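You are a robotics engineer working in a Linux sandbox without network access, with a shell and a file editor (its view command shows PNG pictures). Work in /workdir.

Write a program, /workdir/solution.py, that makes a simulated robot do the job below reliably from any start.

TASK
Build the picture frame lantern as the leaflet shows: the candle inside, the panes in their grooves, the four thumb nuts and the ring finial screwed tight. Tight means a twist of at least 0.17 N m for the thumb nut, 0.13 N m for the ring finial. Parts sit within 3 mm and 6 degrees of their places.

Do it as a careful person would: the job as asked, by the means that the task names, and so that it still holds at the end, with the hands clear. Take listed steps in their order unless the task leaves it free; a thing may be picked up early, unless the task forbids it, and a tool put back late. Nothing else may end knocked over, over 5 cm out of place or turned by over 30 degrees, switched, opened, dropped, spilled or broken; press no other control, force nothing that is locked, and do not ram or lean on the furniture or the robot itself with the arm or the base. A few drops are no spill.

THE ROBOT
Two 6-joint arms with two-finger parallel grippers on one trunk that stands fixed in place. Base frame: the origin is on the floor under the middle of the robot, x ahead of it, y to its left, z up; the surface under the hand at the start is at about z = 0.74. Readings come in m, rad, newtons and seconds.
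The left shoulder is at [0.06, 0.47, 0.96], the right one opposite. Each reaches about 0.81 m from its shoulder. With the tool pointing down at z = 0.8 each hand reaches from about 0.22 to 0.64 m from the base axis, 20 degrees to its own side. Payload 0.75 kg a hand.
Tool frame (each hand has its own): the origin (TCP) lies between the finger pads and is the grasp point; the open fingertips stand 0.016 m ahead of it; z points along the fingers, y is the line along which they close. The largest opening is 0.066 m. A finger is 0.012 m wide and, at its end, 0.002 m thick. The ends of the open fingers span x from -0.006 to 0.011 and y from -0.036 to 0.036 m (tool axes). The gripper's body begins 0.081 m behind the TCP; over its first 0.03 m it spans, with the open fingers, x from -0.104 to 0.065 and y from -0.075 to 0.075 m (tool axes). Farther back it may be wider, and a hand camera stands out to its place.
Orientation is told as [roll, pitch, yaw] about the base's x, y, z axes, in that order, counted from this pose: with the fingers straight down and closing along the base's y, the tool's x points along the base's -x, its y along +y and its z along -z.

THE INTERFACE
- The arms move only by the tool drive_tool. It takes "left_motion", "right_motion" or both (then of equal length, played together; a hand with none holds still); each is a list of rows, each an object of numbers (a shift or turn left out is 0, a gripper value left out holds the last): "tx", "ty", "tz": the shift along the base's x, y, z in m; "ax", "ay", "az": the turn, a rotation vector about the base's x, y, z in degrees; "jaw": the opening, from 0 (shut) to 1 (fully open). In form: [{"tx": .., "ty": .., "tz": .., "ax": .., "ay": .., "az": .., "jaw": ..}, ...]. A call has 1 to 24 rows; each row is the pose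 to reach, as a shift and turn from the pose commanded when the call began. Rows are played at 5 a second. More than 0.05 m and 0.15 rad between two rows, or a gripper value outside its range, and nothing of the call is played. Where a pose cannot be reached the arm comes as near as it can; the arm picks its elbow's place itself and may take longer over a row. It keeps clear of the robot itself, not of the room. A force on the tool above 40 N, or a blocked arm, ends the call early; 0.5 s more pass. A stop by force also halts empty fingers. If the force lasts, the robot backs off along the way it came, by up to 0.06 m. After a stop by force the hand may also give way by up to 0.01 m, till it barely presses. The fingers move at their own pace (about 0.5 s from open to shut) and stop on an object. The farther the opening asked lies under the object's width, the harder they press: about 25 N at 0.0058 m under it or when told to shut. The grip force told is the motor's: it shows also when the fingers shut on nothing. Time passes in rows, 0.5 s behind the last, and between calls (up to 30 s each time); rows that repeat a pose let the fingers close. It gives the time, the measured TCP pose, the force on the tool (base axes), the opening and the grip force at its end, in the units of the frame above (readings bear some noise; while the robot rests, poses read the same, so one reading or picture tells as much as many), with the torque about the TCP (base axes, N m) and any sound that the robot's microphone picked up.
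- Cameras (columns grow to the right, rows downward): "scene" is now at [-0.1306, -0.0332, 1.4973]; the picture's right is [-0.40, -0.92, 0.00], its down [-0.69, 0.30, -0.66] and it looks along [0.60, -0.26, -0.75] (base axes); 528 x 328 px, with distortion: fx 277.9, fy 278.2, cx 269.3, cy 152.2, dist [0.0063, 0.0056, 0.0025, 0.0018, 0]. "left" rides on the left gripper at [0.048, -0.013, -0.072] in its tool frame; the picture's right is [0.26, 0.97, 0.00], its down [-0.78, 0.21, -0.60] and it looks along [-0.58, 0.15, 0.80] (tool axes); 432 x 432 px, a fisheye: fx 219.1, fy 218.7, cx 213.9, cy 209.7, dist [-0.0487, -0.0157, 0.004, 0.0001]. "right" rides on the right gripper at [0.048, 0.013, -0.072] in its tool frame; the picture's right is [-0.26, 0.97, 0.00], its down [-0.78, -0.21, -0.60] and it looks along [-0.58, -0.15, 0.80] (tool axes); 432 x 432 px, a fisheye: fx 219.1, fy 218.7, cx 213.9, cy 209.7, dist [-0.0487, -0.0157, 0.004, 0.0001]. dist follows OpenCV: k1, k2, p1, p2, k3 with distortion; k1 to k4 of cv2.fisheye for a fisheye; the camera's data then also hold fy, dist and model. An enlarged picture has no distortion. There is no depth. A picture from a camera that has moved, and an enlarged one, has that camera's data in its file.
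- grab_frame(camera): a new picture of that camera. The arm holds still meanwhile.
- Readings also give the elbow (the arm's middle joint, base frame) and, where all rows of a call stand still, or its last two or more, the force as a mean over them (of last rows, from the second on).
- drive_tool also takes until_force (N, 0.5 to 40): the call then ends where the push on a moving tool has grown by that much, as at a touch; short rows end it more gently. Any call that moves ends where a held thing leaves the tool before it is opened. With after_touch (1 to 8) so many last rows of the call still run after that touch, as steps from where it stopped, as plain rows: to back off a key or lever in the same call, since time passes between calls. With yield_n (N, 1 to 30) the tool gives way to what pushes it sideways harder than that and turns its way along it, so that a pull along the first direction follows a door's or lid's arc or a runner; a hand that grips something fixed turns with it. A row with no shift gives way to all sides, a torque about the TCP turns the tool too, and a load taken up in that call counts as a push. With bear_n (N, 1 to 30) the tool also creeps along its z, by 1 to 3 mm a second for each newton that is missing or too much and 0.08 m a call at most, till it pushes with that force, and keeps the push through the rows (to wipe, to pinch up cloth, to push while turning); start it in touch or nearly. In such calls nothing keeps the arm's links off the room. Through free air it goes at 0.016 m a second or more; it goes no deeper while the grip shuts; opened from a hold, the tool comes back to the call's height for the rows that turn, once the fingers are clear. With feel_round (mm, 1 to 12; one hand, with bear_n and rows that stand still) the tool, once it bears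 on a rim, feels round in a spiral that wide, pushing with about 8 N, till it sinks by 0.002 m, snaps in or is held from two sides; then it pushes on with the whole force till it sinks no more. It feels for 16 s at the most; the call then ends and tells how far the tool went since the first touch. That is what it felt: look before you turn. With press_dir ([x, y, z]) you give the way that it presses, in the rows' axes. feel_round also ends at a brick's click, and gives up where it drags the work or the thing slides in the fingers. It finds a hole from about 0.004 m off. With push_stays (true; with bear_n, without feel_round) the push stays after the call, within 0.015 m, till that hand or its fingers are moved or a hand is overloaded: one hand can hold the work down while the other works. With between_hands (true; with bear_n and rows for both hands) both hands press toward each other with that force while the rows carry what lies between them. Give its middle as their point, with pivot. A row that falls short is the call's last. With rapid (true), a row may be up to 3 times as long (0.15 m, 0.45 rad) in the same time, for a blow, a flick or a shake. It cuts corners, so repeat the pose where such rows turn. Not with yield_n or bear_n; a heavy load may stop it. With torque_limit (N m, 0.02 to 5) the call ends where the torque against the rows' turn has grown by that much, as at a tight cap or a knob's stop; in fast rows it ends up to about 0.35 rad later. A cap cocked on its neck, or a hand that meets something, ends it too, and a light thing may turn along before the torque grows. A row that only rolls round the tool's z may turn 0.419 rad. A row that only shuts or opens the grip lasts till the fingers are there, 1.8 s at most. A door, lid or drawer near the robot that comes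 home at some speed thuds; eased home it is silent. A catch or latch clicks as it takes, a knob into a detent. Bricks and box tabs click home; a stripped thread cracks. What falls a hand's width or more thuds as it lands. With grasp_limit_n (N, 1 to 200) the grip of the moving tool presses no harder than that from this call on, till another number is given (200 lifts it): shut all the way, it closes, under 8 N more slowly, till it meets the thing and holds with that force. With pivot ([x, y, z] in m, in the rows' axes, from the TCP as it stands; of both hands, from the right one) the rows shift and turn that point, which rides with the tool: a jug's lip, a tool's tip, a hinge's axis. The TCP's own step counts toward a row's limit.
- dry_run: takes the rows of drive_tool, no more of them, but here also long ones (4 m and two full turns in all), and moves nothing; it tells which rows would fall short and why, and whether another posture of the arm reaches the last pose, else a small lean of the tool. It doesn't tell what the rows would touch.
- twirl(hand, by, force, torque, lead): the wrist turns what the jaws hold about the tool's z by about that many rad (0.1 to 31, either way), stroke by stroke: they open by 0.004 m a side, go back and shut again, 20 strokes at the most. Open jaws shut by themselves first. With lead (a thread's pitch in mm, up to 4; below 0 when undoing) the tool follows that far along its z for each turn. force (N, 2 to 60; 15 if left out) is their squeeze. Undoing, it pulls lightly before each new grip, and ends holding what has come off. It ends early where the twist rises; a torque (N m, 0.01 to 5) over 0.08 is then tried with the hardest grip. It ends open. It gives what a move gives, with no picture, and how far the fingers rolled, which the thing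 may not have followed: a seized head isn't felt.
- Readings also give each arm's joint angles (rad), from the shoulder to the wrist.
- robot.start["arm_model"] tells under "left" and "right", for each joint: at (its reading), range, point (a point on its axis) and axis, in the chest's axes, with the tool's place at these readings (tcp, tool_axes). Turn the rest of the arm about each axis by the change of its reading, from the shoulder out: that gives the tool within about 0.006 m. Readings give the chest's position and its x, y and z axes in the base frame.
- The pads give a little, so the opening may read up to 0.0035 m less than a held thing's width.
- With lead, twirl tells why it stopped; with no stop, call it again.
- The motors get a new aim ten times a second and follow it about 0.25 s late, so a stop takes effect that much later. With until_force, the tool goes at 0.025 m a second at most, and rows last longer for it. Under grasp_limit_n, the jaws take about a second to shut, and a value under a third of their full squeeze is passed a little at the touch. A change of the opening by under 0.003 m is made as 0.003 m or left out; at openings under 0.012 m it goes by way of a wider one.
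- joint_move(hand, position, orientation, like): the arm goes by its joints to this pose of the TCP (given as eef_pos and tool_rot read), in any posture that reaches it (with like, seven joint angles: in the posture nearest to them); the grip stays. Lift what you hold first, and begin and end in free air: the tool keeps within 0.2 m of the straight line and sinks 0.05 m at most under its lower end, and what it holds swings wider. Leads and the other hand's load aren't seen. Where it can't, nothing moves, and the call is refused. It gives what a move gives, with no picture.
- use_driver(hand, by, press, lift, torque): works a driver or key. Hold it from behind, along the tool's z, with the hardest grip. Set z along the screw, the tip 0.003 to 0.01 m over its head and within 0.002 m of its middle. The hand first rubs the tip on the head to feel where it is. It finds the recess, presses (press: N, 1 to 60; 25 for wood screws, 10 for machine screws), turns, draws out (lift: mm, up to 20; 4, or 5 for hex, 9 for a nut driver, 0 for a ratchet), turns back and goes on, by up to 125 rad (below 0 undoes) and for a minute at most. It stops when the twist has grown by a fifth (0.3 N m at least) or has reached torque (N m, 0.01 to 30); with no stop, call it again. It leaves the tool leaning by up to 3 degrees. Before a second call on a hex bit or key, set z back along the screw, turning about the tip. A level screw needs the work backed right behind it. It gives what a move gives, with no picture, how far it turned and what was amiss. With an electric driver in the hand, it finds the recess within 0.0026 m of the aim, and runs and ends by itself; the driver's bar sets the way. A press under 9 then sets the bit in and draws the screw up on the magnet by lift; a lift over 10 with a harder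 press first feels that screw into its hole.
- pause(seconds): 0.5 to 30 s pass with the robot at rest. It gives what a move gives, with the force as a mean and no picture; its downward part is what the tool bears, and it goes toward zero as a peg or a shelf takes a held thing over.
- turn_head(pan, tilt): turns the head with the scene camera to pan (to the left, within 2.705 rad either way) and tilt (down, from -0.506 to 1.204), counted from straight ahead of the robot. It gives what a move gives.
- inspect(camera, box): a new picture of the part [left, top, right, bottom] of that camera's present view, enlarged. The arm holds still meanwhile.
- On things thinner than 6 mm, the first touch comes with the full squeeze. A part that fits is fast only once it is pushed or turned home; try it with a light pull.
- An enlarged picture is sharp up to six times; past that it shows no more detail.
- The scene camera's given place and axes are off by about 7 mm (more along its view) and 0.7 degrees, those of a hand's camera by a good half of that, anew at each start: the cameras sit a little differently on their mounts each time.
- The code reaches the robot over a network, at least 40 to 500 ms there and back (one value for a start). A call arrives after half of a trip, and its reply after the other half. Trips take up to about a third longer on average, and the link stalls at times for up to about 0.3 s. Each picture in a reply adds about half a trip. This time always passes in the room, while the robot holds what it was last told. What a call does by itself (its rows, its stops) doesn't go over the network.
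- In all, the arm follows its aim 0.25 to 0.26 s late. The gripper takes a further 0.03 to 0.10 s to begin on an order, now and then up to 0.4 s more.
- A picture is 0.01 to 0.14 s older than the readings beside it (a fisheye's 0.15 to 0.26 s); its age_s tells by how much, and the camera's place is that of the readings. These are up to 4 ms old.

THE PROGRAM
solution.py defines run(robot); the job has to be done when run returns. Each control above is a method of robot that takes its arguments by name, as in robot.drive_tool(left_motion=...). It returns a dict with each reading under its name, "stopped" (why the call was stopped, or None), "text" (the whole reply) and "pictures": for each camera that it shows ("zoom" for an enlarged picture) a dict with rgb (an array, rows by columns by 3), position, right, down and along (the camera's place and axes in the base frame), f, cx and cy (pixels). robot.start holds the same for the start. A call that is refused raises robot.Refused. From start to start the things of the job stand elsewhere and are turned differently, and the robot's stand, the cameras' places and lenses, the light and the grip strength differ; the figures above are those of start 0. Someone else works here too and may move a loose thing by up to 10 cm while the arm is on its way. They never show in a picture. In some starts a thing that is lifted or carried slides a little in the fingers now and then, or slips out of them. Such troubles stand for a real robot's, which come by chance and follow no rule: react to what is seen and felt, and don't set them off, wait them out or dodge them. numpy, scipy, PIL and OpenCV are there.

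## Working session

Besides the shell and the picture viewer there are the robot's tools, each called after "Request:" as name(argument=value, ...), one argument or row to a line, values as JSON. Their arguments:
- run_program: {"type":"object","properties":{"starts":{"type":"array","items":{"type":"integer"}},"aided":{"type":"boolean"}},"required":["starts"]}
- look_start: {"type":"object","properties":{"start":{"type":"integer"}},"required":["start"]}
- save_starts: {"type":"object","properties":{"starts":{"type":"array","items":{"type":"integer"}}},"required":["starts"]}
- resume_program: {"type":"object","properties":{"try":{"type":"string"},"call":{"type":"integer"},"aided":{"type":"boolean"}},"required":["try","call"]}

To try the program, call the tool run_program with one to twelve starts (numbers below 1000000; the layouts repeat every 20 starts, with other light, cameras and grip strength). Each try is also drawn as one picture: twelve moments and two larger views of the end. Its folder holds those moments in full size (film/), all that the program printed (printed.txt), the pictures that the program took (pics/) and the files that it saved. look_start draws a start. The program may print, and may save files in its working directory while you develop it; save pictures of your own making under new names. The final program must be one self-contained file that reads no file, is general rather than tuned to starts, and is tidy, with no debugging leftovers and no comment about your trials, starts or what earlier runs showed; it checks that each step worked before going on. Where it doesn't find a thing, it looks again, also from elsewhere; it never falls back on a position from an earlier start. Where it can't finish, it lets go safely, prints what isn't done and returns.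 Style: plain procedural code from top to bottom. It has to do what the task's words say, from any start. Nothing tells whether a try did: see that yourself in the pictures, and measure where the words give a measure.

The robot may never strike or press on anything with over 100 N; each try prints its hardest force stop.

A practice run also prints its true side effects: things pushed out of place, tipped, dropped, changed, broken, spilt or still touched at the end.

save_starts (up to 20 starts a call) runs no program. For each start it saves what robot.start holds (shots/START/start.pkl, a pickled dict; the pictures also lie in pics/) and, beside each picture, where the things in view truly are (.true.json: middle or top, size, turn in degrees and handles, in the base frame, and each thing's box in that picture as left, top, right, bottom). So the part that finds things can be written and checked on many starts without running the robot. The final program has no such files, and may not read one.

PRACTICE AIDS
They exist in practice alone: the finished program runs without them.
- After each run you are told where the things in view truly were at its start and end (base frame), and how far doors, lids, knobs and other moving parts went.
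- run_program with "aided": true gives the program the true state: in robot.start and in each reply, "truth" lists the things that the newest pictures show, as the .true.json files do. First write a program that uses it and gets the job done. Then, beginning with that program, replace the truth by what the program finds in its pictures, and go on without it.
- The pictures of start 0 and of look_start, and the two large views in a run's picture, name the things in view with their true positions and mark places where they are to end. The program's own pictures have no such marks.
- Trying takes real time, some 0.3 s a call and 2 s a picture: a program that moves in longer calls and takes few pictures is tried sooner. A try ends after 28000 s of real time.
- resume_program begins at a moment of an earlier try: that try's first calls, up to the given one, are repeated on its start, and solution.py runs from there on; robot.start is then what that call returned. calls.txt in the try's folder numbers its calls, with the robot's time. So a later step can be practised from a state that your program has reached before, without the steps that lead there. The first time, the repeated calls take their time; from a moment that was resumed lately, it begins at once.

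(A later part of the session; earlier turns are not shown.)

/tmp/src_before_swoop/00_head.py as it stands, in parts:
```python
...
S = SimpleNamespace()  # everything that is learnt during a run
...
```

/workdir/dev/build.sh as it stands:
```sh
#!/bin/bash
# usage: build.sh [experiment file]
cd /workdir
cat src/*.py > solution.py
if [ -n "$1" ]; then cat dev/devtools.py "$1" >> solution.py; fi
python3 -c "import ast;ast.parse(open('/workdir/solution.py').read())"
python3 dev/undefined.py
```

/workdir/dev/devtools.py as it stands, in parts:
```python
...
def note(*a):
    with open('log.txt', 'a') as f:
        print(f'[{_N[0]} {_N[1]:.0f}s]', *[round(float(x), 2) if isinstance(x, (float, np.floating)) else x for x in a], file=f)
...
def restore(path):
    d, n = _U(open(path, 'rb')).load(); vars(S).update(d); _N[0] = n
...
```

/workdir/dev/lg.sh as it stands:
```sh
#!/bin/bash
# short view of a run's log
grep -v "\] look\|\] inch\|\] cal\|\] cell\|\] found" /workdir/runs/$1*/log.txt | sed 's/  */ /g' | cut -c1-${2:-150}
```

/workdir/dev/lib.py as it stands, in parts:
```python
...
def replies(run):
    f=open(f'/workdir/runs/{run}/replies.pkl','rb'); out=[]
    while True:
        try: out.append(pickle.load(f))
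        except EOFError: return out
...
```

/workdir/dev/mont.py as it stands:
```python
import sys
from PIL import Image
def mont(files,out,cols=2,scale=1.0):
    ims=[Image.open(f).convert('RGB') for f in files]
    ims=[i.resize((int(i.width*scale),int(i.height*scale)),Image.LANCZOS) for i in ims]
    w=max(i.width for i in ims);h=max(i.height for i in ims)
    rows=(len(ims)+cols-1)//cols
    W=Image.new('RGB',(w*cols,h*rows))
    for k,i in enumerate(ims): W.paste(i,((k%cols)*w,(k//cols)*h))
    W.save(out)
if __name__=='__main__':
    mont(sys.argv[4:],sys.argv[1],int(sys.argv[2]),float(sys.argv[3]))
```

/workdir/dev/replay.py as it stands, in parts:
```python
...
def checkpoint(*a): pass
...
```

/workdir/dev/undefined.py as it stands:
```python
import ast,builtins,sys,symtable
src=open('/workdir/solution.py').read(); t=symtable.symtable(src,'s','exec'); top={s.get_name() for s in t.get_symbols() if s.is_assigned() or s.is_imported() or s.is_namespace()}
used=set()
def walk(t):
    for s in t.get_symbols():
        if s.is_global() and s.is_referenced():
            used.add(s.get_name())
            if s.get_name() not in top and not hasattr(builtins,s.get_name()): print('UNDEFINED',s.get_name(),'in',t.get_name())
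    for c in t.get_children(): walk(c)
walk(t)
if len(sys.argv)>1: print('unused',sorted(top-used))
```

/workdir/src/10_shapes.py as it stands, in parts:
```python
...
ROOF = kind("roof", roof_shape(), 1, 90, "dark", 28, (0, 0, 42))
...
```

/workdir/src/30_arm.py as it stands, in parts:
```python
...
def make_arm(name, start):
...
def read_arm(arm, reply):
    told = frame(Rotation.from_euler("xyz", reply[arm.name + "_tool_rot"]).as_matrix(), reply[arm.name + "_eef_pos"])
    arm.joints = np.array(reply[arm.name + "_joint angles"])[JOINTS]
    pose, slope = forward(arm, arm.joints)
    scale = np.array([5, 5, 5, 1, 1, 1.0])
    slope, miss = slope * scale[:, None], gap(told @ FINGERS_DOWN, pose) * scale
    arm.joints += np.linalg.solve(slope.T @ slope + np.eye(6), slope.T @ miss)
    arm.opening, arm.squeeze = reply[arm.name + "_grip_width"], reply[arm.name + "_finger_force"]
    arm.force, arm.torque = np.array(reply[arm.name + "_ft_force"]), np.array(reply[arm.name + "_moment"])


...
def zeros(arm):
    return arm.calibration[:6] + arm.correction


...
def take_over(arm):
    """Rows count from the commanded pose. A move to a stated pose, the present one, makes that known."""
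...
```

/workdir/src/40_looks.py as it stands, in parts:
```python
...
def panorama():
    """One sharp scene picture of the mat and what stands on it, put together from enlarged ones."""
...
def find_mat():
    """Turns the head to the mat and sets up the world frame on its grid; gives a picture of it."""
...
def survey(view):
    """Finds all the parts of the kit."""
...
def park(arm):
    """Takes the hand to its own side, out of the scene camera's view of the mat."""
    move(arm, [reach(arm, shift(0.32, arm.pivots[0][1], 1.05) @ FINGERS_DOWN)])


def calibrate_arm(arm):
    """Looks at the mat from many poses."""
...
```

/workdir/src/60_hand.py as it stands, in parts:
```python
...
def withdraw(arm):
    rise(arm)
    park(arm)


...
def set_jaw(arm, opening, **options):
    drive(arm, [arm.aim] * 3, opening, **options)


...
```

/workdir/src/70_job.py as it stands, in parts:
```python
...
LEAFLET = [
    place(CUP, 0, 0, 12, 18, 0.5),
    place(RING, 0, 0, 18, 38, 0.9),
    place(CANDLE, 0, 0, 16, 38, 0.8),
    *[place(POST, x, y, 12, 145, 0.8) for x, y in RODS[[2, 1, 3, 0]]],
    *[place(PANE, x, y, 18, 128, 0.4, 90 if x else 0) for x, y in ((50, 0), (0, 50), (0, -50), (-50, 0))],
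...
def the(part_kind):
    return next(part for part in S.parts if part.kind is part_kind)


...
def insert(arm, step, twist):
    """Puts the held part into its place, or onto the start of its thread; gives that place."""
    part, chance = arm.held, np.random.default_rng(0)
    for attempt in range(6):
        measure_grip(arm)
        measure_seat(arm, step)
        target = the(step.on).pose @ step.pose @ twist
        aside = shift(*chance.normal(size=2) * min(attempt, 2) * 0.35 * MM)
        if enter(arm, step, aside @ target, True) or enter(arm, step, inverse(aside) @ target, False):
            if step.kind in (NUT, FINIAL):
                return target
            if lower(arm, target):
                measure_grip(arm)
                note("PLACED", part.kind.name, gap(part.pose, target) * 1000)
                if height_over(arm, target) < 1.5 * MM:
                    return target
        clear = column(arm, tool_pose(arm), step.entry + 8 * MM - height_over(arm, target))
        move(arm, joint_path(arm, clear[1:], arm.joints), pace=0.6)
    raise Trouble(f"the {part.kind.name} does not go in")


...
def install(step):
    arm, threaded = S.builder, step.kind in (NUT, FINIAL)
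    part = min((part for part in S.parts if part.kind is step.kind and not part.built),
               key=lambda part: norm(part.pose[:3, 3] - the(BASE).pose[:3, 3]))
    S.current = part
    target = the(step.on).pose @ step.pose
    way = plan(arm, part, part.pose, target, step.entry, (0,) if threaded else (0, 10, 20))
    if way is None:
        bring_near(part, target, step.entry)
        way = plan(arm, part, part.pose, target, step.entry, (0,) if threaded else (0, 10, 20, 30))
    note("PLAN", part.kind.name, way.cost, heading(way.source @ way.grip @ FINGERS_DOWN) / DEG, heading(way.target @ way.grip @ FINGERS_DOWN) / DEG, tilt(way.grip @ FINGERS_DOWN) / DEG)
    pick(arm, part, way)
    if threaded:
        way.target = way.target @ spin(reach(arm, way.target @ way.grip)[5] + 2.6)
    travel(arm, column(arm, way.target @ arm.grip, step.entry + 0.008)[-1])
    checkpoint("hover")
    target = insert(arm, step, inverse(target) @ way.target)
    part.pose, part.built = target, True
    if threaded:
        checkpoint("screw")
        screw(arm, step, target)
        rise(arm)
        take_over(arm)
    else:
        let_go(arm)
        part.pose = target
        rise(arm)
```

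```bash
cd /workdir; cat > dev/e4.py <<'E'
def run(robot):
    S.robot=robot
    cfg=eval(open('/workdir/dev/cfg.txt').read())
    if cfg.get('from'): restore(cfg['from'])
    else:
        S.misprint=np.zeros((2,200))
        S.arms=[make_arm(n,robot.start) for n in('left','right')]
        for arm in S.arms: take_over(arm); park(arm)
        survey(find_mat())
        for arm in S.arms: calibrate_arm(arm); park(arm)
    S.builder=S.arms[1]; S.done=getattr(S,'done',0); bad=0
    while S.done<cfg['until'] and bad<3:
        checkpoint(f'step{S.done}'); step=LEAFLET[S.done]
        try: install(step)
        except Trouble as e:
            print('TROUBLE',S.done,_N,e); note('TROUBLE',e); bad+=1
            part=S.current
            for arm in S.arms:
                if arm.opening>0.001 and arm.held is not None: bad=9; break
                arm.held=None; take_over(arm); set_jaw(arm,0.06); withdraw(arm)
            checkpoint('trouble')
            v=panorama(); cv2.imwrite(f'trouble{_N[0]}.jpg',v.rgb.clip(0,255).astype(np.uint8)[...,::-1])
            if part.kind is ROOF: break
            S.parts=[p for p in S.parts if p is not part]
        S.done+=1
    checkpoint(f'step{S.done}')
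    print(round(time.time()-_T0),_N)
E
python3 - <<'E'
p='/workdir/src/70_job.py'; s=open(p).read()
s=s.replace("    target = the(step.on).pose @ step.pose\n    way = plan","    S.current = part\n    target = the(step.on).pose @ step.pose\n    way = plan")
open(p,'w').write(s)
E
dev/build.sh dev/e4.py
```

```text
(no output)
```

Request:
run_program(
  starts=[1,2,4,5],
)

```text
start 1: the program ran to its end; ended at 804 s after 529 calls; force stops 0; side effects: ln nut0 is still touched; picture: runs/025_start1/film.png
truly, at the start (base frame, m): candle cup middle [0.353, 0.108, 0.759], turned -90.0 degrees; beaded ring middle [0.383, 0.008, 0.761], turned -90.0 degrees; unlit candle middle [0.353, 0.188, 0.776], turned -90.0 degrees; grooved post middle [0.368, -0.297, 0.804], turned -90.0 degrees; framed pane middle [0.488, -0.316, 0.8], turned 0.0 degrees; grooved post middle [0.368, -0.357, 0.804], turned -90.0 degrees; framed pane middle [0.488, -0.371, 0.8], turned 0.0 degrees; grooved post middle [0.368, -0.417, 0.804], turned -90.0 degrees; framed pane middle [0.488, -0.426, 0.8], turned 0.0 degrees; grooved post middle [0.368, -0.477, 0.804], turned -90.0 degrees; framed pane middle [0.488, -0.481, 0.8], turned 0.0 degrees; lantern crown plate middle [0.478, 0.158, 0.762], turned -90.0 degrees; lantern roof middle [0.498, 0.008, 0.781], turned -90.0 degrees; round hood middle [0.288, 0.008, 0.752], turned -90.0 degrees; thumb nut middle [0.283, -0.297, 0.754], turned -90.0 degrees; thumb nut middle [0.283, -0.357, 0.754], turned -90.0 degrees
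truly, at the end (base frame, m): candle cup middle [0.458, -0.141, 0.771], turned -91.0 degrees; beaded ring middle [0.458, -0.141, 0.769], turned -79.0 degrees; unlit candle middle [0.458, -0.141, 0.792], turned -90.0 degrees; grooved post middle [0.509, -0.092, 0.816], turned -90.0 degrees; framed pane middle [0.509, -0.142, 0.818], turned 90.0 degrees; grooved post middle [0.368, -0.357, 0.804], turned -90.0 degrees; framed pane middle [0.458, -0.091, 0.818], turned 0.0 degrees; grooved post middle [0.409, -0.092, 0.816], turned -88.0 degrees; framed pane middle [0.46, -0.193, 0.818], turned -1.0 degrees; grooved post middle [0.409, -0.192, 0.816], turned -89.0 degrees; framed pane middle [0.41, -0.142, 0.818], turned -90.0 degrees; lantern crown plate middle [0.459, -0.141, 0.878], turned 180.0 degrees; lantern roof middle [0.498, 0.008, 0.781], turned -90.0 degrees; round hood middle [0.288, 0.008, 0.752], turned -90.0 degrees; thumb nut middle [0.504, -0.095, 0.91], turned 100.0 degrees; thumb nut middle [0.283, -0.357, 0.754], turned -90.0 degrees
TROUBLE 4 [235, 405.8, 38] the post is not where it was
TROUBLE 12 [517, 796.2, 101] the base is not where it was
1161 [529, 801.4, 101]

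start 2: the program crashed; ended at 1114 s after 609 calls; force stops 0; side effects: none; picture: runs/025_start2/film.png
truly, at the start (base frame, m): candle cup middle [0.353, 0.108, 0.759], turned -90.0 degrees; beaded ring middle [0.383, 0.008, 0.761], turned -90.0 degrees; unlit candle middle [0.353, 0.188, 0.776], turned -90.0 degrees; grooved post middle [0.368, -0.297, 0.804], turned -90.0 degrees; framed pane middle [0.488, -0.316, 0.8], turned 0.0 degrees; grooved post middle [0.368, -0.357, 0.804], turned -90.0 degrees; framed pane middle [0.488, -0.371, 0.8], turned 0.0 degrees; grooved post middle [0.368, -0.417, 0.804], turned -90.0 degrees; framed pane middle [0.488, -0.426, 0.8], turned 0.0 degrees; grooved post middle [0.368, -0.477, 0.804], turned -90.0 degrees; framed pane middle [0.488, -0.481, 0.8], turned 0.0 degrees; lantern crown plate middle [0.478, 0.158, 0.762], turned -90.0 degrees; lantern roof middle [0.498, 0.008, 0.781], turned -90.0 degrees; round hood middle [0.288, 0.008, 0.752], turned -90.0 degrees; thumb nut middle [0.283, -0.297, 0.754], turned -90.0 degrees; thumb nut middle [0.283, -0.357, 0.754], turned -90.0 degrees
truly, at the end (base frame, m): candle cup middle [0.447, -0.136, 0.771], turned -80.0 degrees; beaded ring middle [0.446, -0.136, 0.769], turned -106.0 degrees; unlit candle middle [0.447, -0.136, 0.792], turned -97.0 degrees; grooved post middle [0.401, -0.082, 0.816], turned -95.0 degrees; framed pane middle [0.45, -0.086, 0.818], turned -5.0 degrees; grooved post middle [0.501, -0.091, 0.816], turned -96.0 degrees; framed pane middle [0.396, -0.132, 0.818], turned 85.0 degrees; grooved post middle [0.393, -0.182, 0.816], turned -94.0 degrees; framed pane middle [0.496, -0.141, 0.818], turned 85.0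 degrees; grooved post middle [0.493, -0.191, 0.816], turned -95.0 degrees; framed pane middle [0.442, -0.186, 0.818], turned -5.0 degrees; lantern crown plate middle [0.319, 0.103, 0.755], turned -89.0 degrees; lantern roof middle [0.498, 0.008, 0.781], turned -90.0 degrees; round hood middle [0.288, 0.008, 0.752], turned -90.0 degrees; thumb nut middle [0.401, -0.083, 0.89], turned 113.0 degrees; thumb nut middle [0.256, -0.446, 0.754], turned -91.0 degrees
TROUBLE 11 [472, 862.6, 89] the left arm was stopped on its way
TROUBLE 12 [562, 1044.9, 104] the thumb nut is off its thread
Traceback (most recent call last):
  File "solution.py", line 1554, in run
    try: install(step)
         ~~~~~~~^^^^^^
  File "solution.py", line 1484, in install
    note("PLAN", part.kind.name, way.cost, heading(way.source @ way.grip @ FINGERS_DOWN) / DEG, heading(way.target @ way.grip @ FINGERS_DOWN) / DEG, tilt(way.grip @ FINGERS_DOWN) / DEG)
                                 ^^^^^^^^
AttributeError: 'NoneType' object has no attribute 'cost'

start 4: the program crashed; ended at 802 s after 547 calls; force stops 0; side effects: none; picture: runs/025_start4/film.png
truly, at the start (base frame, m): candle cup middle [0.353, 0.108, 0.759], turned -90.0 degrees; beaded ring middle [0.383, 0.008, 0.761], turned -90.0 degrees; unlit candle middle [0.353, 0.188, 0.776], turned -90.0 degrees; grooved post middle [0.368, -0.297, 0.804], turned -90.0 degrees; framed pane middle [0.488, -0.316, 0.8], turned 0.0 degrees; grooved post middle [0.368, -0.357, 0.804], turned -90.0 degrees; framed pane middle [0.488, -0.371, 0.8], turned 0.0 degrees; grooved post middle [0.368, -0.417, 0.804], turned -90.0 degrees; framed pane middle [0.488, -0.426, 0.8], turned 0.0 degrees; grooved post middle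 [0.368, -0.477, 0.804], turned -90.0 degrees; framed pane middle [0.488, -0.481, 0.8], turned 0.0 degrees; lantern crown plate middle [0.478, 0.158, 0.762], turned -90.0 degrees; lantern roof middle [0.498, 0.008, 0.781], turned -90.0 degrees; round hood middle [0.288, 0.008, 0.752], turned -90.0 degrees; thumb nut middle [0.283, -0.297, 0.754], turned -90.0 degrees; thumb nut middle [0.283, -0.357, 0.754], turned -90.0 degrees
truly, at the end (base frame, m): candle cup middle [0.455, -0.145, 0.771], turned -88.0 degrees; beaded ring middle [0.454, -0.145, 0.769], turned -79.0 degrees; unlit candle middle [0.455, -0.144, 0.792], turned -90.0 degrees; grooved post middle [0.504, -0.095, 0.816], turned -91.0 degrees; framed pane middle [0.504, -0.145, 0.818], turned 90.0 degrees; grooved post middle [0.504, -0.195, 0.816], turned -91.0 degrees; framed pane middle [0.455, -0.095, 0.818], turned 0.0 degrees; grooved post middle [0.404, -0.095, 0.816], turned -88.0 degrees; framed pane middle [0.455, -0.195, 0.818], turned 0.0 degrees; grooved post middle [0.404, -0.195, 0.816], turned -90.0 degrees; framed pane middle [0.404, -0.145, 0.818], turned -90.0 degrees; lantern crown plate middle [0.455, -0.145, 0.878], turned -180.0 degrees; lantern roof middle [0.498, 0.008, 0.781], turned -90.0 degrees; round hood middle [0.288, 0.008, 0.752], turned -90.0 degrees; thumb nut middle [0.261, -0.525, 0.754], turned -90.0 degrees; thumb nut middle [0.283, -0.357, 0.754], turned -90.0 degrees
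Traceback (most recent call last):
  File "solution.py", line 1554, in run
    try: install(step)
         ~~~~~~~^^^^^^
  File "solution.py", line 1484, in install
    note("PLAN", part.kind.name, way.cost, heading(way.source @ way.grip @ FINGERS_DOWN) / DEG, heading(way.target @ way.grip @ FINGERS_DOWN) / DEG, tilt(way.grip @ FINGERS_DOWN) / DEG)
                                 ^^^^^^^^
AttributeError: 'NoneType' object has no attribute 'cost'

start 5: the program crashed; ended at 741 s after 507 calls; force stops 0; side effects: none; picture: runs/025_start5/film.png
truly, at the start (base frame, m): candle cup middle [0.353, 0.108, 0.759], turned -90.0 degrees; beaded ring middle [0.383, 0.008, 0.761], turned -90.0 degrees; unlit candle middle [0.353, 0.188, 0.776], turned -90.0 degrees; grooved post middle [0.368, -0.297, 0.804], turned -90.0 degrees; framed pane middle [0.488, -0.316, 0.8], turned 0.0 degrees; grooved post middle [0.368, -0.357, 0.804], turned -90.0 degrees; framed pane middle [0.488, -0.371, 0.8], turned 0.0 degrees; grooved post middle [0.368, -0.417, 0.804], turned -90.0 degrees; framed pane middle [0.488, -0.426, 0.8], turned 0.0 degrees; grooved post middle [0.368, -0.477, 0.804], turned -90.0 degrees; framed pane middle [0.488, -0.481, 0.8], turned 0.0 degrees; lantern crown plate middle [0.478, 0.158, 0.762], turned -90.0 degrees; lantern roof middle [0.498, 0.008, 0.781], turned -90.0 degrees; round hood middle [0.288, 0.008, 0.752], turned -90.0 degrees; thumb nut middle [0.283, -0.297, 0.754], turned -90.0 degrees; thumb nut middle [0.283, -0.357, 0.754], turned -90.0 degrees
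truly, at the end (base frame, m): candle cup middle [0.455, -0.145, 0.771], turned -89.0 degrees; beaded ring middle [0.454, -0.145, 0.769], turned -79.0 degrees; unlit candle middle [0.455, -0.145, 0.792], turned -90.0 degrees; grooved post middle [0.505, -0.096, 0.816], turned -90.0 degrees; framed pane middle [0.504, -0.146, 0.818], turned -90.0 degrees; grooved post middle [0.4, -0.331, 0.804], turned -90.0 degrees; framed pane middle [0.455, -0.096, 0.818], turned 0.0 degrees; grooved post middle [0.404, -0.096, 0.816], turned -91.0 degrees; framed pane middle [0.455, -0.195, 0.818], turned 0.0 degrees; grooved post middle [0.404, -0.196, 0.816], turned -89.0 degrees; framed pane middle [0.404, -0.145, 0.818], turned -90.0 degrees; lantern crown plate middle [0.478, 0.158, 0.762], turned -90.0 degrees; lantern roof middle [0.498, 0.008, 0.781], turned -90.0 degrees; round hood middle [0.314, 0.098, 0.752], turned -89.0 degrees; thumb nut middle [0.267, -0.524, 0.754], turned -89.0 degrees; thumb nut middle [0.283, -0.357, 0.754], turned -90.0 degrees
TROUBLE 4 [249, 420.9, 39] the right arm was stopped on its way
TROUBLE 11 [461, 693.6, 81] the crown plate cannot be reached
Traceback (most recent call last):
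  File "solution.py", line 1554, in run
    try: install(step)
         ~~~~~~~^^^^^^
  File "solution.py", line 1484, in install
    note("PLAN", part.kind.name, way.cost, heading(way.source @ way.grip @ FINGERS_DOWN) / DEG, heading(way.target @ way.grip @ FINGERS_DOWN) / DEG, tilt(way.grip @ FINGERS_DOWN) / DEG)
                                 ^^^^^^^^
AttributeError: 'NoneType' object has no attribute 'cost'
```

```bash
cd /workdir; for s in 1 2 4 5; do echo == $s; grep -n "TROUBLE\|REPLY\|PLAN\|relay\|wiggle\|PLACED" runs/025_start$s/log.txt | sed 's/  */ /g' | cut -c1-150 | cut -d: -f2-; done; stat -c '%y %n' runs/025_start*/log.txt runs/025_start*/cp_00[56]*
```

```text
== 1
[73 169s] relay left [ 0.32 -0.04 0.75] 1.57
[94 210s] PLAN candle cup 0.01 0.37 0.34 0.0
[116 238s] PLACED candle cup [ 0.69 0.58 -0.06 0.3 -5.47 7.35]
[119 244s] PLAN beaded ring 0.99 -10.44 0.3 0.0
[140 269s] PLACED beaded ring [ 0.03 2.06 -0.07 4.88 -0.67 -7.66]
[154 281s] relay left [ 0.25 -0.04 0.75] 0.04
[174 321s] PLAN candle 0.01 0.3 0.29 0.0
[197 352s] PLACED candle [-0.19 1.36 -0.29 2.97 3.8 -2.58]
[200 357s] PLAN post 4.45 0.07 0.32 10.0
[228 396s] PLACED post [ 0.55 0.54 0.22 7.26 -3.49 3.22]
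[231 401s] PLAN post 0.04 -0.2 0.31 0.0
[235 406s] TROUBLE the post is not where it was
[251 418s] PLAN post 0.05 -0.06 0.31 0.0
[277 456s] PLACED post [-0.59 0.8 -0.18 1.44 3.08 -2.17]
[280 461s] PLAN post 0.05 -0.43 0.31 0.0
[307 501s] PLACED post [ 0. 0.69 -0.16 3.72 1.43 0.17]
[310 506s] PLAN pane 3.08 0.52 90.37 10.0
[337 542s] PLACED pane [ 0.23 0.89 -0.03 -0.72 1.19 4.86]
[340 547s] PLAN pane 2.0 0.39 0.45 10.0
[366 582s] PLACED pane [ 1.05 1.05 0.05 3.24 -4.75 -3.58]
[369 587s] PLAN pane 0.1 0.19 0.45 0.0
[394 620s] PLACED pane [ 0.8 0.91 0.75 -1.19 -4.01 -3.41]
[397 625s] PLAN pane 0.55 0.05 -89.52 0.0
[422 658s] PLACED pane [ 0.01 0.55 -0.22 3.37 -1.08 -6.88]
[437 672s] relay left [0.3 0.14 0.75] 0.01
[459 713s] PLAN crown plate 4.59 90.25 0.52 20.0
[486 753s] PLACED crown plate [ 0.45 0.73 0.09 -0.86 -2.79 1.64]
[489 758s] PLAN thumb nut 3.75 0.0 0.4 0.0
[517 796s] TROUBLE the base is not where it was
== 2
[73 186s] relay left [ 0.27 -0.05 0.73] 0.03
[94 234s] PLAN candle cup 0.09 -15.33 -0.46 0.0
[117 270s] PLACED candle cup [-0.08 0.22 -0.01 0.13 -0.86 0.26]
[120 277s] PLAN beaded ring 1.74 10.78 -0.46 0.0
[144 313s] PLACED beaded ring [-1.13 0.78 -0.07 4.12 0.11 -5.84]
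[158 327s] relay left [ 0.27 -0.05 0.73] 0.04
[177 372s] PLAN candle 0.02 -0.33 -0.45 0.0
[200 408s] PLACED candle [-0.04 1.25 -0.1 0.14 -5.92 -0.61]
[203 415s] PLAN post 0.05 -1.06 -0.43 0.0
[231 459s] PLACED post [-0.61 0.53 -0.13 -1.13 0.58 6.23]
[234 466s] PLAN post 5.0 -1.0 -0.49 10.0
[262 513s] PLACED post [-0.12 0.69 0.55 6.89 5.13 -7.18]
[265 520s] PLAN post 0.05 -0.68 -0.46 0.0
[291 561s] PLACED post [-1.13 0.74 0.12 8.29 9.31 -3.31]
[294 568s] PLAN post 0.06 -1.12 -0.46 0.0
[323 617s] PLACED post [ 0.39 0.58 0.22 1.42 1.69 -4.55]
[326 624s] PLAN pane 2.0 -0.25 -0.55 10.0
[353 665s] PLACED pane [ 0.51 1.3 0.34 2.63 -2.69 1.5 ]
[356 671s] PLAN pane 0.58 -0.57 89.5 0.0
[382 712s] PLACED pane [ 0.47 0.93 -0.44 -1. 4.1 0.42]
[385 719s] PLAN pane 3.82 -0.5 89.57 10.0
[414 767s] PLACED pane [ 0.97 -0.29 0.05 -1.15 -1.56 2.72]
[417 774s] PLAN pane 0.08 -0.72 -0.54 0.0
[445 819s] PLACED pane [ 0.58 -0.41 0.07 -1.19 3.31 -3.19]
[459 832s] relay left [0.32 0.13 0.73] 0.01
[472 863s] REPLY drive_tool stopped in row 14 (left hand): the held thing left the tool; the commanded pose is now the measured one time_s: 862.6 
[472 863s] TROUBLE the left arm was stopped on its way
[488 878s] PLAN thumb nut 0.02 0.01 -0.6 0.0
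[559 1040s] REPLY drive_tool stopped in row 22 (right hand): the torque grew by the amount asked; the commanded pose is now the measured one time_
[562 1045s] TROUBLE the thumb nut is off its thread
[591 1076s] relay right [ 0.26 -0.45 0.73] 0.01
== 4
[73 163s] relay left [ 0.26 -0.04 0.75] 0.02
[94 200s] PLAN candle cup 0.02 0.85 0.76 0.0
[118 230s] PLACED candle cup [ 0.44 0.17 0.09 3.01 -0.52 1.41]
[121 235s] PLAN beaded ring 1.56 -10.49 0.76 0.0
[143 259s] PLACED beaded ring [-0.03 -0.21 -0.27 0.01 -4.65 -2.89]
[157 270s] relay left [ 0.26 -0.04 0.75] 0.02
[176 305s] PLAN candle 0.02 0.68 0.77 0.0
[201 337s] PLACED candle [ 1.79 1. -0.28 8.12 -3.67 -5.67]
[204 342s] PLAN post 4.77 0.99 0.8 10.0
[231 376s] PLACED post [ 0.82 0.52 0.34 0.55 1.86 -0.62]
[234 380s] PLAN post 0.05 0.74 0.77 0.0
[261 416s] PLACED post [ 0.1 0.06 0.2 -1.65 0.45 1.8 ]
[264 421s] PLAN post 0.04 -0.04 0.83 0.0
[290 464s] wiggle 4.0 [0.1 0.1 7. ]
[293 464s] PLACED post [-1.02 0.49 0.02 -3.05 -1.02 -1.19]
[296 468s] PLAN post 0.05 0.96 0.72 0.0
[325 508s] PLACED post [ 0.15 0.07 -0.3 -0.5 -1.15 -3.85]
[328 513s] PLAN pane 3.66 0.94 90.67 10.0
[355 546s] PLACED pane [ 0.26 0.75 0.07 4.09 -2.41 -0.86]
[358 550s] PLAN pane 1.98 0.88 0.56 10.0
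[385 584s] PLACED pane [ 0.2 0.97 0.03 2.5 -0.18 0.65]
[388 589s] PLAN pane 0.11 0.55 0.67 0.0
[413 618s] PLACED pane [-0.44 0.55 -0.03 -1.87 7.45 -4.74]
[416 623s] PLAN pane 0.55 0.5 -89.28 0.0
[443 657s] PLACED pane [ 0.43 -0.29 -0.65 -0.71 3.06 -3.69]
[458 669s] relay left [0.31 0.14 0.75] 0.02
[482 712s] PLAN crown plate 4.47 90.69 0.73 20.0
[510 759s] wiggle 4.0 [1.9 2.6 4.3]
[513 759s] PLACED crown plate [ 0.99 0.61 -0.13 -1.98 2.55 -1.44]
[527 770s] relay right [ 0.26 -0.52 0.75] 0.01
== 5
[69 161s] relay left [0.27 0.07 0.75] 0.03
[90 198s] PLAN candle cup 1.19 0.64 0.45 0.0
[115 233s] PLACED candle cup [-0.35 -0.73 0.3 -1.94 -3.23 1.81]
[118 239s] PLAN beaded ring 1.6 -10.68 0.45 0.0
[148 279s] PLACED beaded ring [-0.09 0.71 -0.1 2.11 0.65 -1.47]
[162 290s] relay left [ 0.27 -0.05 0.75] 0.04
[182 329s] PLAN candle 0.01 0.31 0.43 0.0
[207 361s] PLACED candle [ 1.68 1.28 -0.27 3.03 -2.79 -2.72]
[210 366s] PLAN post 4.74 0.1 0.44 10.0
[236 400s] PLACED post [0.38 0.9 0.31 0.82 3.33 1.19]
[239 405s] PLAN post 0.05 0.36 0.44 0.0
[249 421s] REPLY drive_tool stopped in row 4 (right hand): the held thing left the tool; the commanded pose is now the measured one time_s: 420.9 
[249 421s] TROUBLE the right arm was stopped on its way
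[266 434s] PLAN post 0.05 0.02 0.44 0.0
[292 471s] PLACED post [-1.06 0.68 -0.06 8.47 3.19 5.1 ]
[295 476s] PLAN post 0.06 0.73 0.39 0.0
[321 511s] PLACED post [-0.44 0.74 0.01 2.78 10.68 -2.84]
[324 516s] PLAN pane 3.52 0.18 -89.65 10.0
[351 551s] PLACED pane [ 1.34 0.17 -0.67 -1.86 -4.76 -0.25]
[354 555s] PLAN pane 1.98 0.48 0.42 10.0
[384 597s] PLACED pane [ 0.64 1.34 0.31 2.58 3.76 -3.85]
[387 601s] PLAN pane 0.08 0.13 0.31 0.0
[414 637s] PLACED pane [ 1.08 0.72 1.13 -2.39 1.53 -2.01]
[417 642s] PLAN pane 0.55 0.27 -89.65 0.0
[446 681s] PLACED pane [ 0.04 0.37 -0.73 -0.31 -6.3 1.46]
[461 694s] TROUBLE the crown plate cannot be reached
[487 707s] relay right [ 0.27 -0.53 0.75] 0.01
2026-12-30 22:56:10.764373288 +0000 runs/025_start1/log.txt
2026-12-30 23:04:03.096395869 +0000 runs/025_start2/log.txt
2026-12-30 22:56:23.932373918 +0000 runs/025_start4/log.txt
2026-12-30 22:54:45.368369206 +0000 runs/025_start5/log.txt
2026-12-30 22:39:47.128326264 +0000 runs/025_start1/cp_0062_step0.pkl
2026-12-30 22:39:55.224782163 +0000 runs/025_start2/cp_0062_step0.pkl
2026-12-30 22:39:44.760326151 +0000 runs/025_start4/cp_0062_step0.pkl
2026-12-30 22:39:42.044326021 +0000 runs/025_start5/cp_0058_step0.pkl
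```

```bash
cd /workdir; dev/lg.sh 025_start5 | grep -B9 "TROUBLE the right"; dev/lg.sh 025_start2 | grep -B9 "TROUBLE the left";  dev/lg.sh 025_start1 | grep -B3 "TROUBLE the post"; cd dev; cat > t2.py <<'E'
from lib import *
for run,a,b in (('025_start5',243,250),('025_start2',466,473)):
    R=replies(run)
    for i,r in enumerate(R[a:b]):
        if r[0]!='drive_tool': continue
        k=[k for k in r[1] if 'motion' in k][0]; n=k.split('_')[0]
        print(a+i+1,r[2]['time_s'],r[2][n+'_eef_pos'],r[2][n+'_grip_width'],r[2][n+'_finger_force'],len(r[1][k]),r[2]['stopped'])
E
python3 t2.py; cd ..; python3 dev/mont.py /tmp/a.png 2 0.62 runs/025_start5/trouble*.jpg runs/025_start2/trouble*.jpg
```

```text
[236 400s] fit post [0.54 0.59] [-1.1 0.21 -0.17 2.49 15.02 3.54]
[236 400s] PLACED post [0.38 0.9 0.31 0.82 3.33 1.19]
[239 405s] PLAN post 0.05 0.36 0.44 0.0
[243 409s] fit post [0.68 0.74] [-0.39 0.31 0.19 4.07 6.36 1.97]
[244 414s] settle 0 [-0.32 -0.37 -0.63 -0.78 7.11 -2.62] [ 1.06 -15.88 -6.36 -0.22 -0.12 -0.72]
[245 416s] closed post 18.9 32.6
[247 416s] fit post [0.64] [ 0.29 -0.05 -0.04 -7.01 -4.47 5.43]
[247 416s] grip [0.2 0.15 0.48 3.55 2.63 2. ]
[249 421s] REPLY drive_tool stopped in row 4 (right hand): the held thing left the tool; the commanded pose is now the measured one time_s: 420.9 | No
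[249 421s] TROUBLE the right arm was stopped on its way
[464 845s] fit crown plate [0.8 0.82] [ 0.41 0.08 -0.4 -2.65 -1.71 -0.81]
[464 845s] fit crown plate [0.2 0.68] [ -1.55 0.11 1.81 1.3 -16.39 -1.57]
[465 849s] settle 0 [ 0.02 -1.08 0.49 -1.9 1.67 2.86] [ -3.58 -18.82 -9.6 3.8 2.97 -2.44]
[466 851s] settle 0 [-0.36 -1.8 0.36 1.54 -3.54 -0.97] [ -0.25 -18.89 -10.44 1.33 2.46 2.07]
[467 853s] settle 1 [ 0.08 -0.18 0.46 -3.64 -2.99 -1.25] [ -0.51 -20.93 -7.58 2.46 -1.76 0.36]
[468 855s] closed crown plate 29.1 32.9
[470 855s] fit crown plate [0.88] [-0.01 -0.43 0.08 -2.21 1.51 1.41]
[470 855s] grip [ 0.39 -0. -1.02 6.13 2.23 1.33]
[472 863s] REPLY drive_tool stopped in row 14 (left hand): the held thing left the tool; the commanded pose is now the measured one time_s: 862.6 | No
[472 863s] TROUBLE the left arm was stopped on its way
[228 396s] PLACED post [ 0.55 0.54 0.22 7.26 -3.49 3.22]
[231 401s] PLAN post 0.04 -0.2 0.31 0.0
[235 406s] fit post [0.34 0.69] [-0.62 0.28 0.2 2.63 7.92 17.07]
[235 406s] TROUBLE the post is not where it was
244 414.3 [0.3683, -0.3561, 0.8199] 0.0362 0.1 18 None
245 415.7 [0.3682, -0.356, 0.8198] 0.0189 32.6 3 None
248 418.9 [0.3656, -0.3582, 0.986] 0.0191 32.9 11 None
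249 420.9 [0.4365, -0.2951, 0.9942] 0.0 25.0 14 stopped in row 4 (right hand): the held thing left the tool; the commanded pose is now the measured one
467 853.2 [0.4781, 0.2045, 0.7751] 0.0445 0.1 6 None
468 854.9 [0.4786, 0.2041, 0.7749] 0.0291 32.9 3 None
471 859.1 [0.4762, 0.2062, 0.9247] 0.0291 32.7 11 None
472 862.6 [0.3185, 0.1704, 0.8133] 0.0 26.2 18 stopped in row 14 (left hand): the held thing left the tool; the commanded pose is now the measured one
```

View /tmp/a.png

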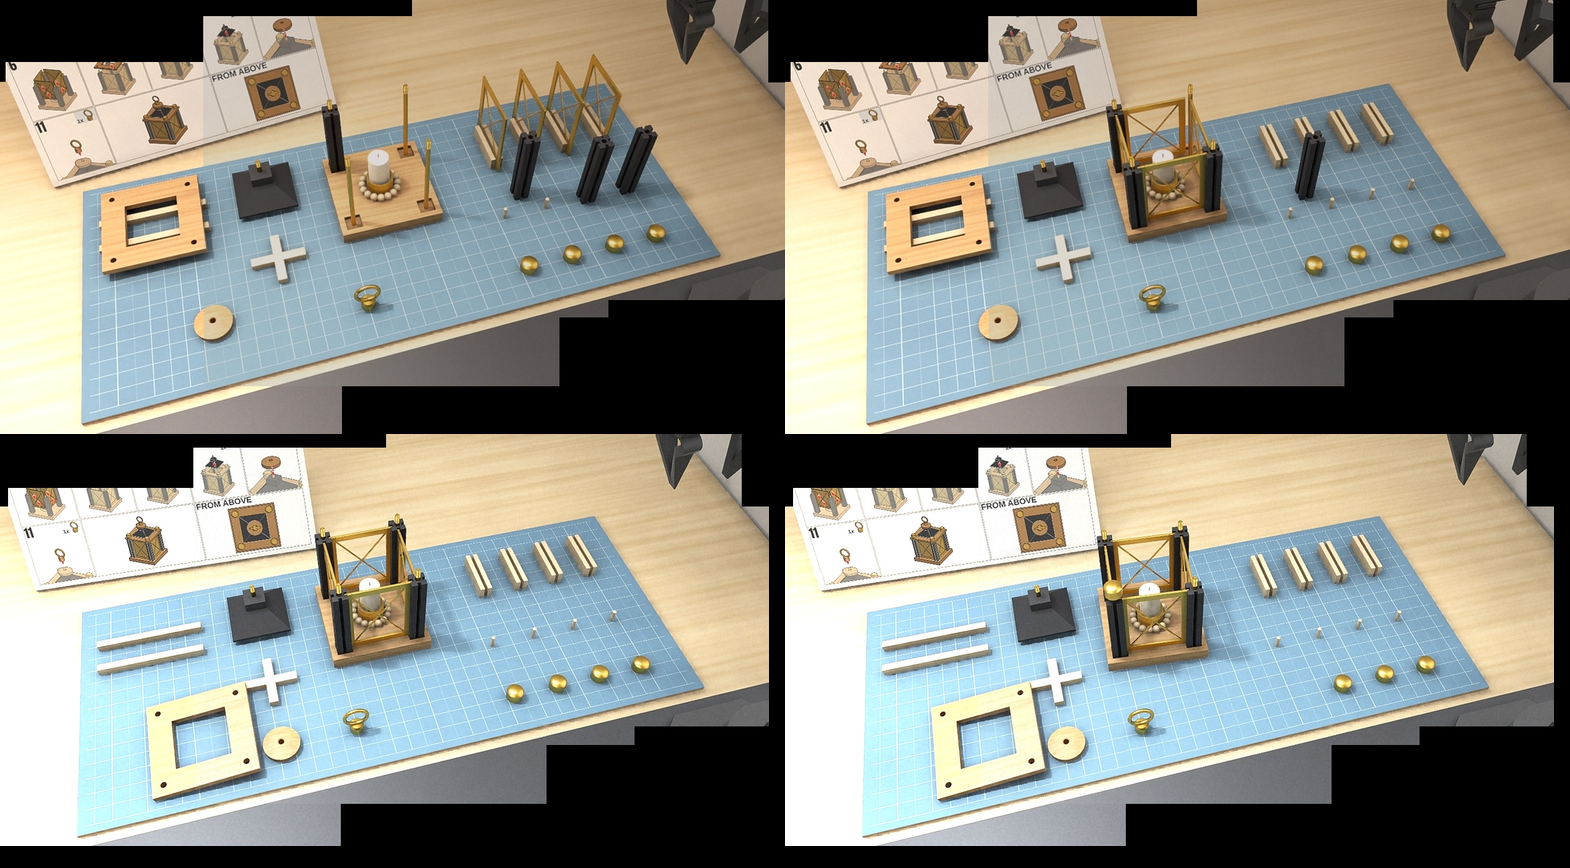

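```bash
cd /workdir; dev/lg.sh 025_start1 | tail -22; dev/lg.sh 025_start2 190| sed -n '/PLAN thumb nut/,$p' | grep -v "fit thumb"; ls runs/025_start1/shots | tail -6;  ls runs/025_start2/shots | tail -12
```

```text
[486 753s] fit crown plate [0.74 0.64] [-0.05 0.13 -0.02 -0.53 1.35 0.12]
[486 753s] fit crown plate [0.73 0.66] [-0.05 0.17 -0.02 -1.04 1.47 0.26]
[486 753s] PLACED crown plate [ 0.45 0.73 0.09 -0.86 -2.79 1.64]
[489 758s] PLAN thumb nut 3.75 0.0 0.4 0.0
[493 763s] fit thumb nut [0.76 0.64] [ 0.42 0.13 0.05 -1.9 -2.55 0. ]
[494 766s] settle 0 [-1.36 -0.1 0.14 -5.08 4.79 -5.52] [ 2.01 -13.61 -9.87 -2.34 7.61 6.75]
[495 768s] settle 0 [-0.71 -0.65 0.1 6.52 -2.08 2.36] [ 0.04 -16.48 -3.29 4.21 -0.33 -4.27]
[496 770s] closed thumb nut 20.6 26.1
[498 770s] fit thumb nut [0.7] [-0.26 1.07 -0.06 -0.82 -2.18 0. ]
[498 770s] grip [ 0.66 0.08 -0.13 -2.7 -4.32 3.32]
[505 785s] fit thumb nut [0.63 0.93] [-0.04 -0.01 -0.02 1.22 -4.2 0.03]
[505 785s] fit thumb nut [0.63 0.93] [-0.02 0. -0.04 2.33 -7.36 0.04]
[507 785s] seat [0.63 0.61] [ 0.14 0.22 -0.02 -0.17 0.07 1.13]
[508 788s] settle 0 [ 0.41 0.42 2.26 -2.96 -1.66 -4.23] [ 0.9 -18.16 -29.61 2.04 14.71 -0.38]
[509 790s] settle 1 [ 0.02 0.05 0.73 2.54 -0.62 -1.64] [ 0.56 -20.44 -26.76 3.03 12.77 0.42]
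[510 792s] dip [ 0.94 0.54 1.19 3.75 -4.5 0.13] [5.2 4.5 2.7]
[511 795s] dip [ 0.34 0.67 0.92 9.12 -5.64 -0.09] [5.8 4.4 3.5]
[515 796s] fit thumb nut [0.4 0.64] [ 0.03 0.05 -0.05 0.42 -1.35 -0. ]
[515 796s] fit thumb nut [0.62 0.62] [ 0.48 0.12 0.12 17.16 -72.65 -0.42]
[517 796s] seat [0.13 0.35] [-1.92 4.6 -0. -0.08 0.01 -2.3 ]
[517 796s] TROUBLE the base is not where it was
[518 798s] take_over [ 0.31 -2.43 -1.19 0.18 -0.77 0.16] ['time_s: 798.5']
[488 878s] PLAN thumb nut 0.02 0.01 -0.6 0.0
[493 893s] settle 0 [-2.11 -0.51 -0.16 -3.38 0.25 4.77] [ 0.94 -19.2 -3.72 2.5 -0.27 2.67]
[494 895s] settle 1 [ 0.44 0.35 -0.32 1.9 -2.63 4.46] [ 1. -18.63 -3.4 2.44 -3.38 -0.11]
[495 896s] closed thumb nut 20.4 32.6
[497 896s] grip [-0.11 0.12 0.38 -0.19 -2.02 -1.33]
[506 914s] seat [0.61 0.65] [ 0.21 -0.17 0.01 0. -0.07 -0.38]
[507 919s] settle 0 [ 0.33 0.46 0.93 2.48 1.68 -2.23] [ 0.29 -19.36 -9.55 4.39 0.78 0.2 ]
[508 921s] dip [0.12 0.68 0.49 0.59 0.97 2.38] [-0.3 -1.8 10.9]
[509 924s] dip [ 0.52 0.54 0.26 1.2 -0.37 2.24] [-0.5 -1.3 12. ]
[515 926s] seat [0.62 0.65] [-0.16 0.07 -0.01 0.01 -0.05 -2.58]
[516 931s] settle 0 [-0.43 -1.15 -1.23 -7.29 4.7 1.93] [ 0.11 -19.16 -12.21 3.36 1.77 -1.03]
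[517 933s] settle 1 [ 0.18 -1.03 -0.04 -1.85 4.91 -3.22] [ -1.6 -18.13 -13.94 4.9 6.06 -1. ]
[518 935s] dip [-0.39 -0.31 -2.76 -2.32 4.21 1.88] [-1.2 -2.3 8.1]
[519 939s] roll 5.49 True 2.88 [-0.03 0.09 0.06] [-1.6 -0.6 3. ] 20.4 33.3
[521 945s] roll -5.49 True -2.59 [-0.03 0.04 -0.03] [0.2 0.6 0.3] 35.6 0.1
[522 945s] HEIGHT [-0.63 0.22 5.44 -0.01 -0.72 13.65]
[523 947s] settle 0 [-0.68 -0.53 -0.8 0.67 -0.88 -0.04] [ -1.39 -20.33 -6.77 4.78 1.19 -0.73]
[524 950s] settle 1 [-0.01 0.25 -0.67 -1.32 -2.6 1.32] [ -0.41 -19.97 -5.91 2.91 -0.58 -0.19]
[526 955s] roll 5.5 True 2.88 [-0.08 -0.03 0.08] [2.6 0.4 7. ] 21.0 15.5
[528 960s] roll -5.48 True -2.59 [ 0. 0. -0.03] [ 0. 0. -0.9] 36.1 0.3
[529 960s] HEIGHT [-0.49 -0.66 4.67 -0.01 -0.72 10.91]
[530 963s] settle 0 [ 0.47 0.19 1.72 2.7 -2.27 0.2 ] [ -0.74 -21.65 -6.8 3.05 -0.29 -0.68]
[531 965s] settle 1 [-0.16 -0.02 0.61 2.09 -1.79 -0.37] [ -0.64 -23.72 -4.54 3.15 -2.27 -0.35]
[533 972s] roll 5.5 True 2.88 [-0.06 -0.06 0.05] [0.1 0.9 2. ] 21.0 13.0
[535 977s] roll -5.49 True -2.59 [-0.01 0.03 -0.04] [ 0.3 0.7 -0.4] 35.8 0.0
[536 977s] HEIGHT [-0.49 -0.21 3.44 -0.01 -0.72 12.95]
[537 980s] settle 0 [-0.59 0.23 -0.39 -3.21 4.98 -3.78] [ -0.27 -21.13 -8.69 4.07 3.65 2.25]
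[539 988s] roll 5.5 True 2.88 [-0.07 -0.01 0.06] [1.5 0.5 7.3] 20.7 15.4
[541 993s] roll -5.49 True -2.58 [ 0.05 0.01 -0.05] [-0.6 2.1 -0.4] 35.8 0.0
[542 993s] HEIGHT [-0.58 -0.16 2.83 -0.01 -0.72 8.19]
[543 996s] settle 0 [ 0.85 -0.17 -1.24 1.23 -2.85 4.11] [ -0.88 -20.75 -6.6 3.26 -1.51 -1.01]
[544 998s] settle 1 [-0.15 1.09 0.98 -0.2 0.69 2.44] [ 0.12 -19.35 -12.21 3.5 2.58 -1.66]
[545 1000s] settle 2 [-0.33 -0.37 -1.26 0.38 3.12 0.5 ] [ -0.58 -18.88 -10.23 5.19 1.34 -3.08]
[547 1007s] roll 5.5 True 2.89 [-0.01 0.02 0.09] [-0.5 0.2 2.4] 21.0 16.6
[549 1012s] roll -5.49 True -2.59 [ 0.01 -0.06 -0.04] [-2.3 -2.2 -0.4] 35.8 0.0
[550 1012s] HEIGHT [-0.43 0.07 1.57 -0.01 -0.72 7.26]
[551 1015s] settle 0 [ 0.03 0.34 0.59 -1.18 -2.67 -3.57] [ 0.42 -19.1 -11.17 3.34 1.86 1.22]
[553 1021s] roll 5.5 True 2.88 [-0.12 0. 0.09] [-0.1 -1.4 6.9] 21.0 12.9
[555 1026s] roll -5.49 True -2.59 [-0.04 0. -0.06] [-2.5 -2.4 -0.5] 35.8 0.0
[556 1026s] HEIGHT [-0.54 -0.13 0.98 -0.01 -0.72 11.35]
[557 1029s] settle 0 [-0.54 0.12 0.05 -1.57 -0.75 -0.06] [ 1.47 -19.5 -10.56 2.25 2.06 2.57]
[559 1040s] REPLY drive_tool stopped in row 22 (right hand): the torque grew by the amount asked; the commanded pose is now the measured one time_s: 1039.8 | None
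[559 1040s] roll 5.5 False 2.48 [-0.01 -0.02 -0.04] [ 0.4 -0.1 -0.7] 19.9 12.0
[561 1045s] roll -5.08 True -2.58 [-0.03 0.04 0. ] [ 3.4 3.3 -0.2] 35.8 0.1
[562 1045s] TROUBLE the thumb nut is off its thread
[563 1046s] take_over [ 0.01 -1.56 -0.2 -0.01 0.19 -0.01] ['time_s: 1046.4']
[566 1051s] take_over [ 0.15 -6.96 -2.92 0.47 0.52 0.08] ['time_s: 1050.7']
[591 1076s] relay right [ 0.26 -0.45 0.73] 0.01
[596 1090s] settle 0 [ 0.71 0.21 0.3 -1.56 -0.69 -0.43] [ 0.98 -13.33 -5.4 0.9 1.1 5.2 ]
[597 1092s] closed thumb nut 20.4 33.2
[599 1092s] grip [-0.75 0.14 -0.82 -2.35 -4.63 -2.37]
0493_thumb_nut.jpg
0498_thumb_nut.jpg
0505_thumb_nut.jpg
0507_seat.jpg
0515_thumb_nut.jpg
0517_seat.jpg
0513_thumb_nut.jpg
0515_seat.jpg
0522_thumb_nut.jpg
0529_thumb_nut.jpg
0536_thumb_nut.jpg
0542_thumb_nut.jpg
0550_thumb_nut.jpg
0556_thumb_nut.jpg
0562_thumb_nut.jpg
0595_thumb_nut.jpg
0599_thumb_nut.jpg
0604_thumb_nut.jpg
```

```bash
cd /workdir; python3 dev/mont.py /tmp/a.png 2 0.9 runs/025_start1/shots/{0507_seat,0517_seat,0505_thumb_nut,0515_thumb_nut}.jpg runs/025_start2/shots/{0556,0562}_thumb_nut.jpg; sed -n '/\[505 /,$p' runs/025_start1/log.txt | grep look; grep seat runs/025_start1/log.txt | sed 's/  */ /g'
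```

```text
[513 796s] look [-0.34  0.22  0.33  0.29  0.23 -0.88] 2643 0.18
[111 233s] seat [0.8 0.76] [ 0.23 -0.18 -0.03 0.05 -0.05 -0.63]
[134 261s] seat [0.73 0.76] [-0.1 -0.01 -0.02 0.03 -0.04 -0.14]
[191 344s] seat [0.71 0.79] [-0.01 0.03 -0.01 0.03 -0.04 0.48]
[217 378s] seat [0.7 0.8] [ 0. -0.09 -0.01 -0.07 -0.02 -0.16]
[266 438s] seat [0.67 0.74] [ 0.3 0.18 -0.02 0.07 -0.03 0.08]
[297 485s] seat [0.63 0.7 ] [-0.24 0.5 -0. -0.14 -0.14 1.3 ]
[327 526s] seat [0.64 0.69] [ 0.25 0.17 -0.03 -0.04 -0.09 1.06]
[357 568s] seat [0.64 0.67] [-0.01 -0.03 -0.02 -0.09 -0.1 -0.08]
[385 606s] seat [0.54 0.67] [ 0.05 0.16 -0.01 -0.16 -0.14 0.58]
[413 645s] seat [0.57 0.65] [ 0.13 -0.14 -0.02 -0.11 -0.07 0.56]
[480 746s] seat [0.53 0.62] [-0.14 0.01 -0. -0.04 -0.08 -1.88]
[507 785s] seat [0.63 0.61] [ 0.14 0.22 -0.02 -0.17 0.07 1.13]
[517 796s] seat [0.13 0.35] [-1.92 4.6 -0. -0.08 0.01 -2.3 ]
```

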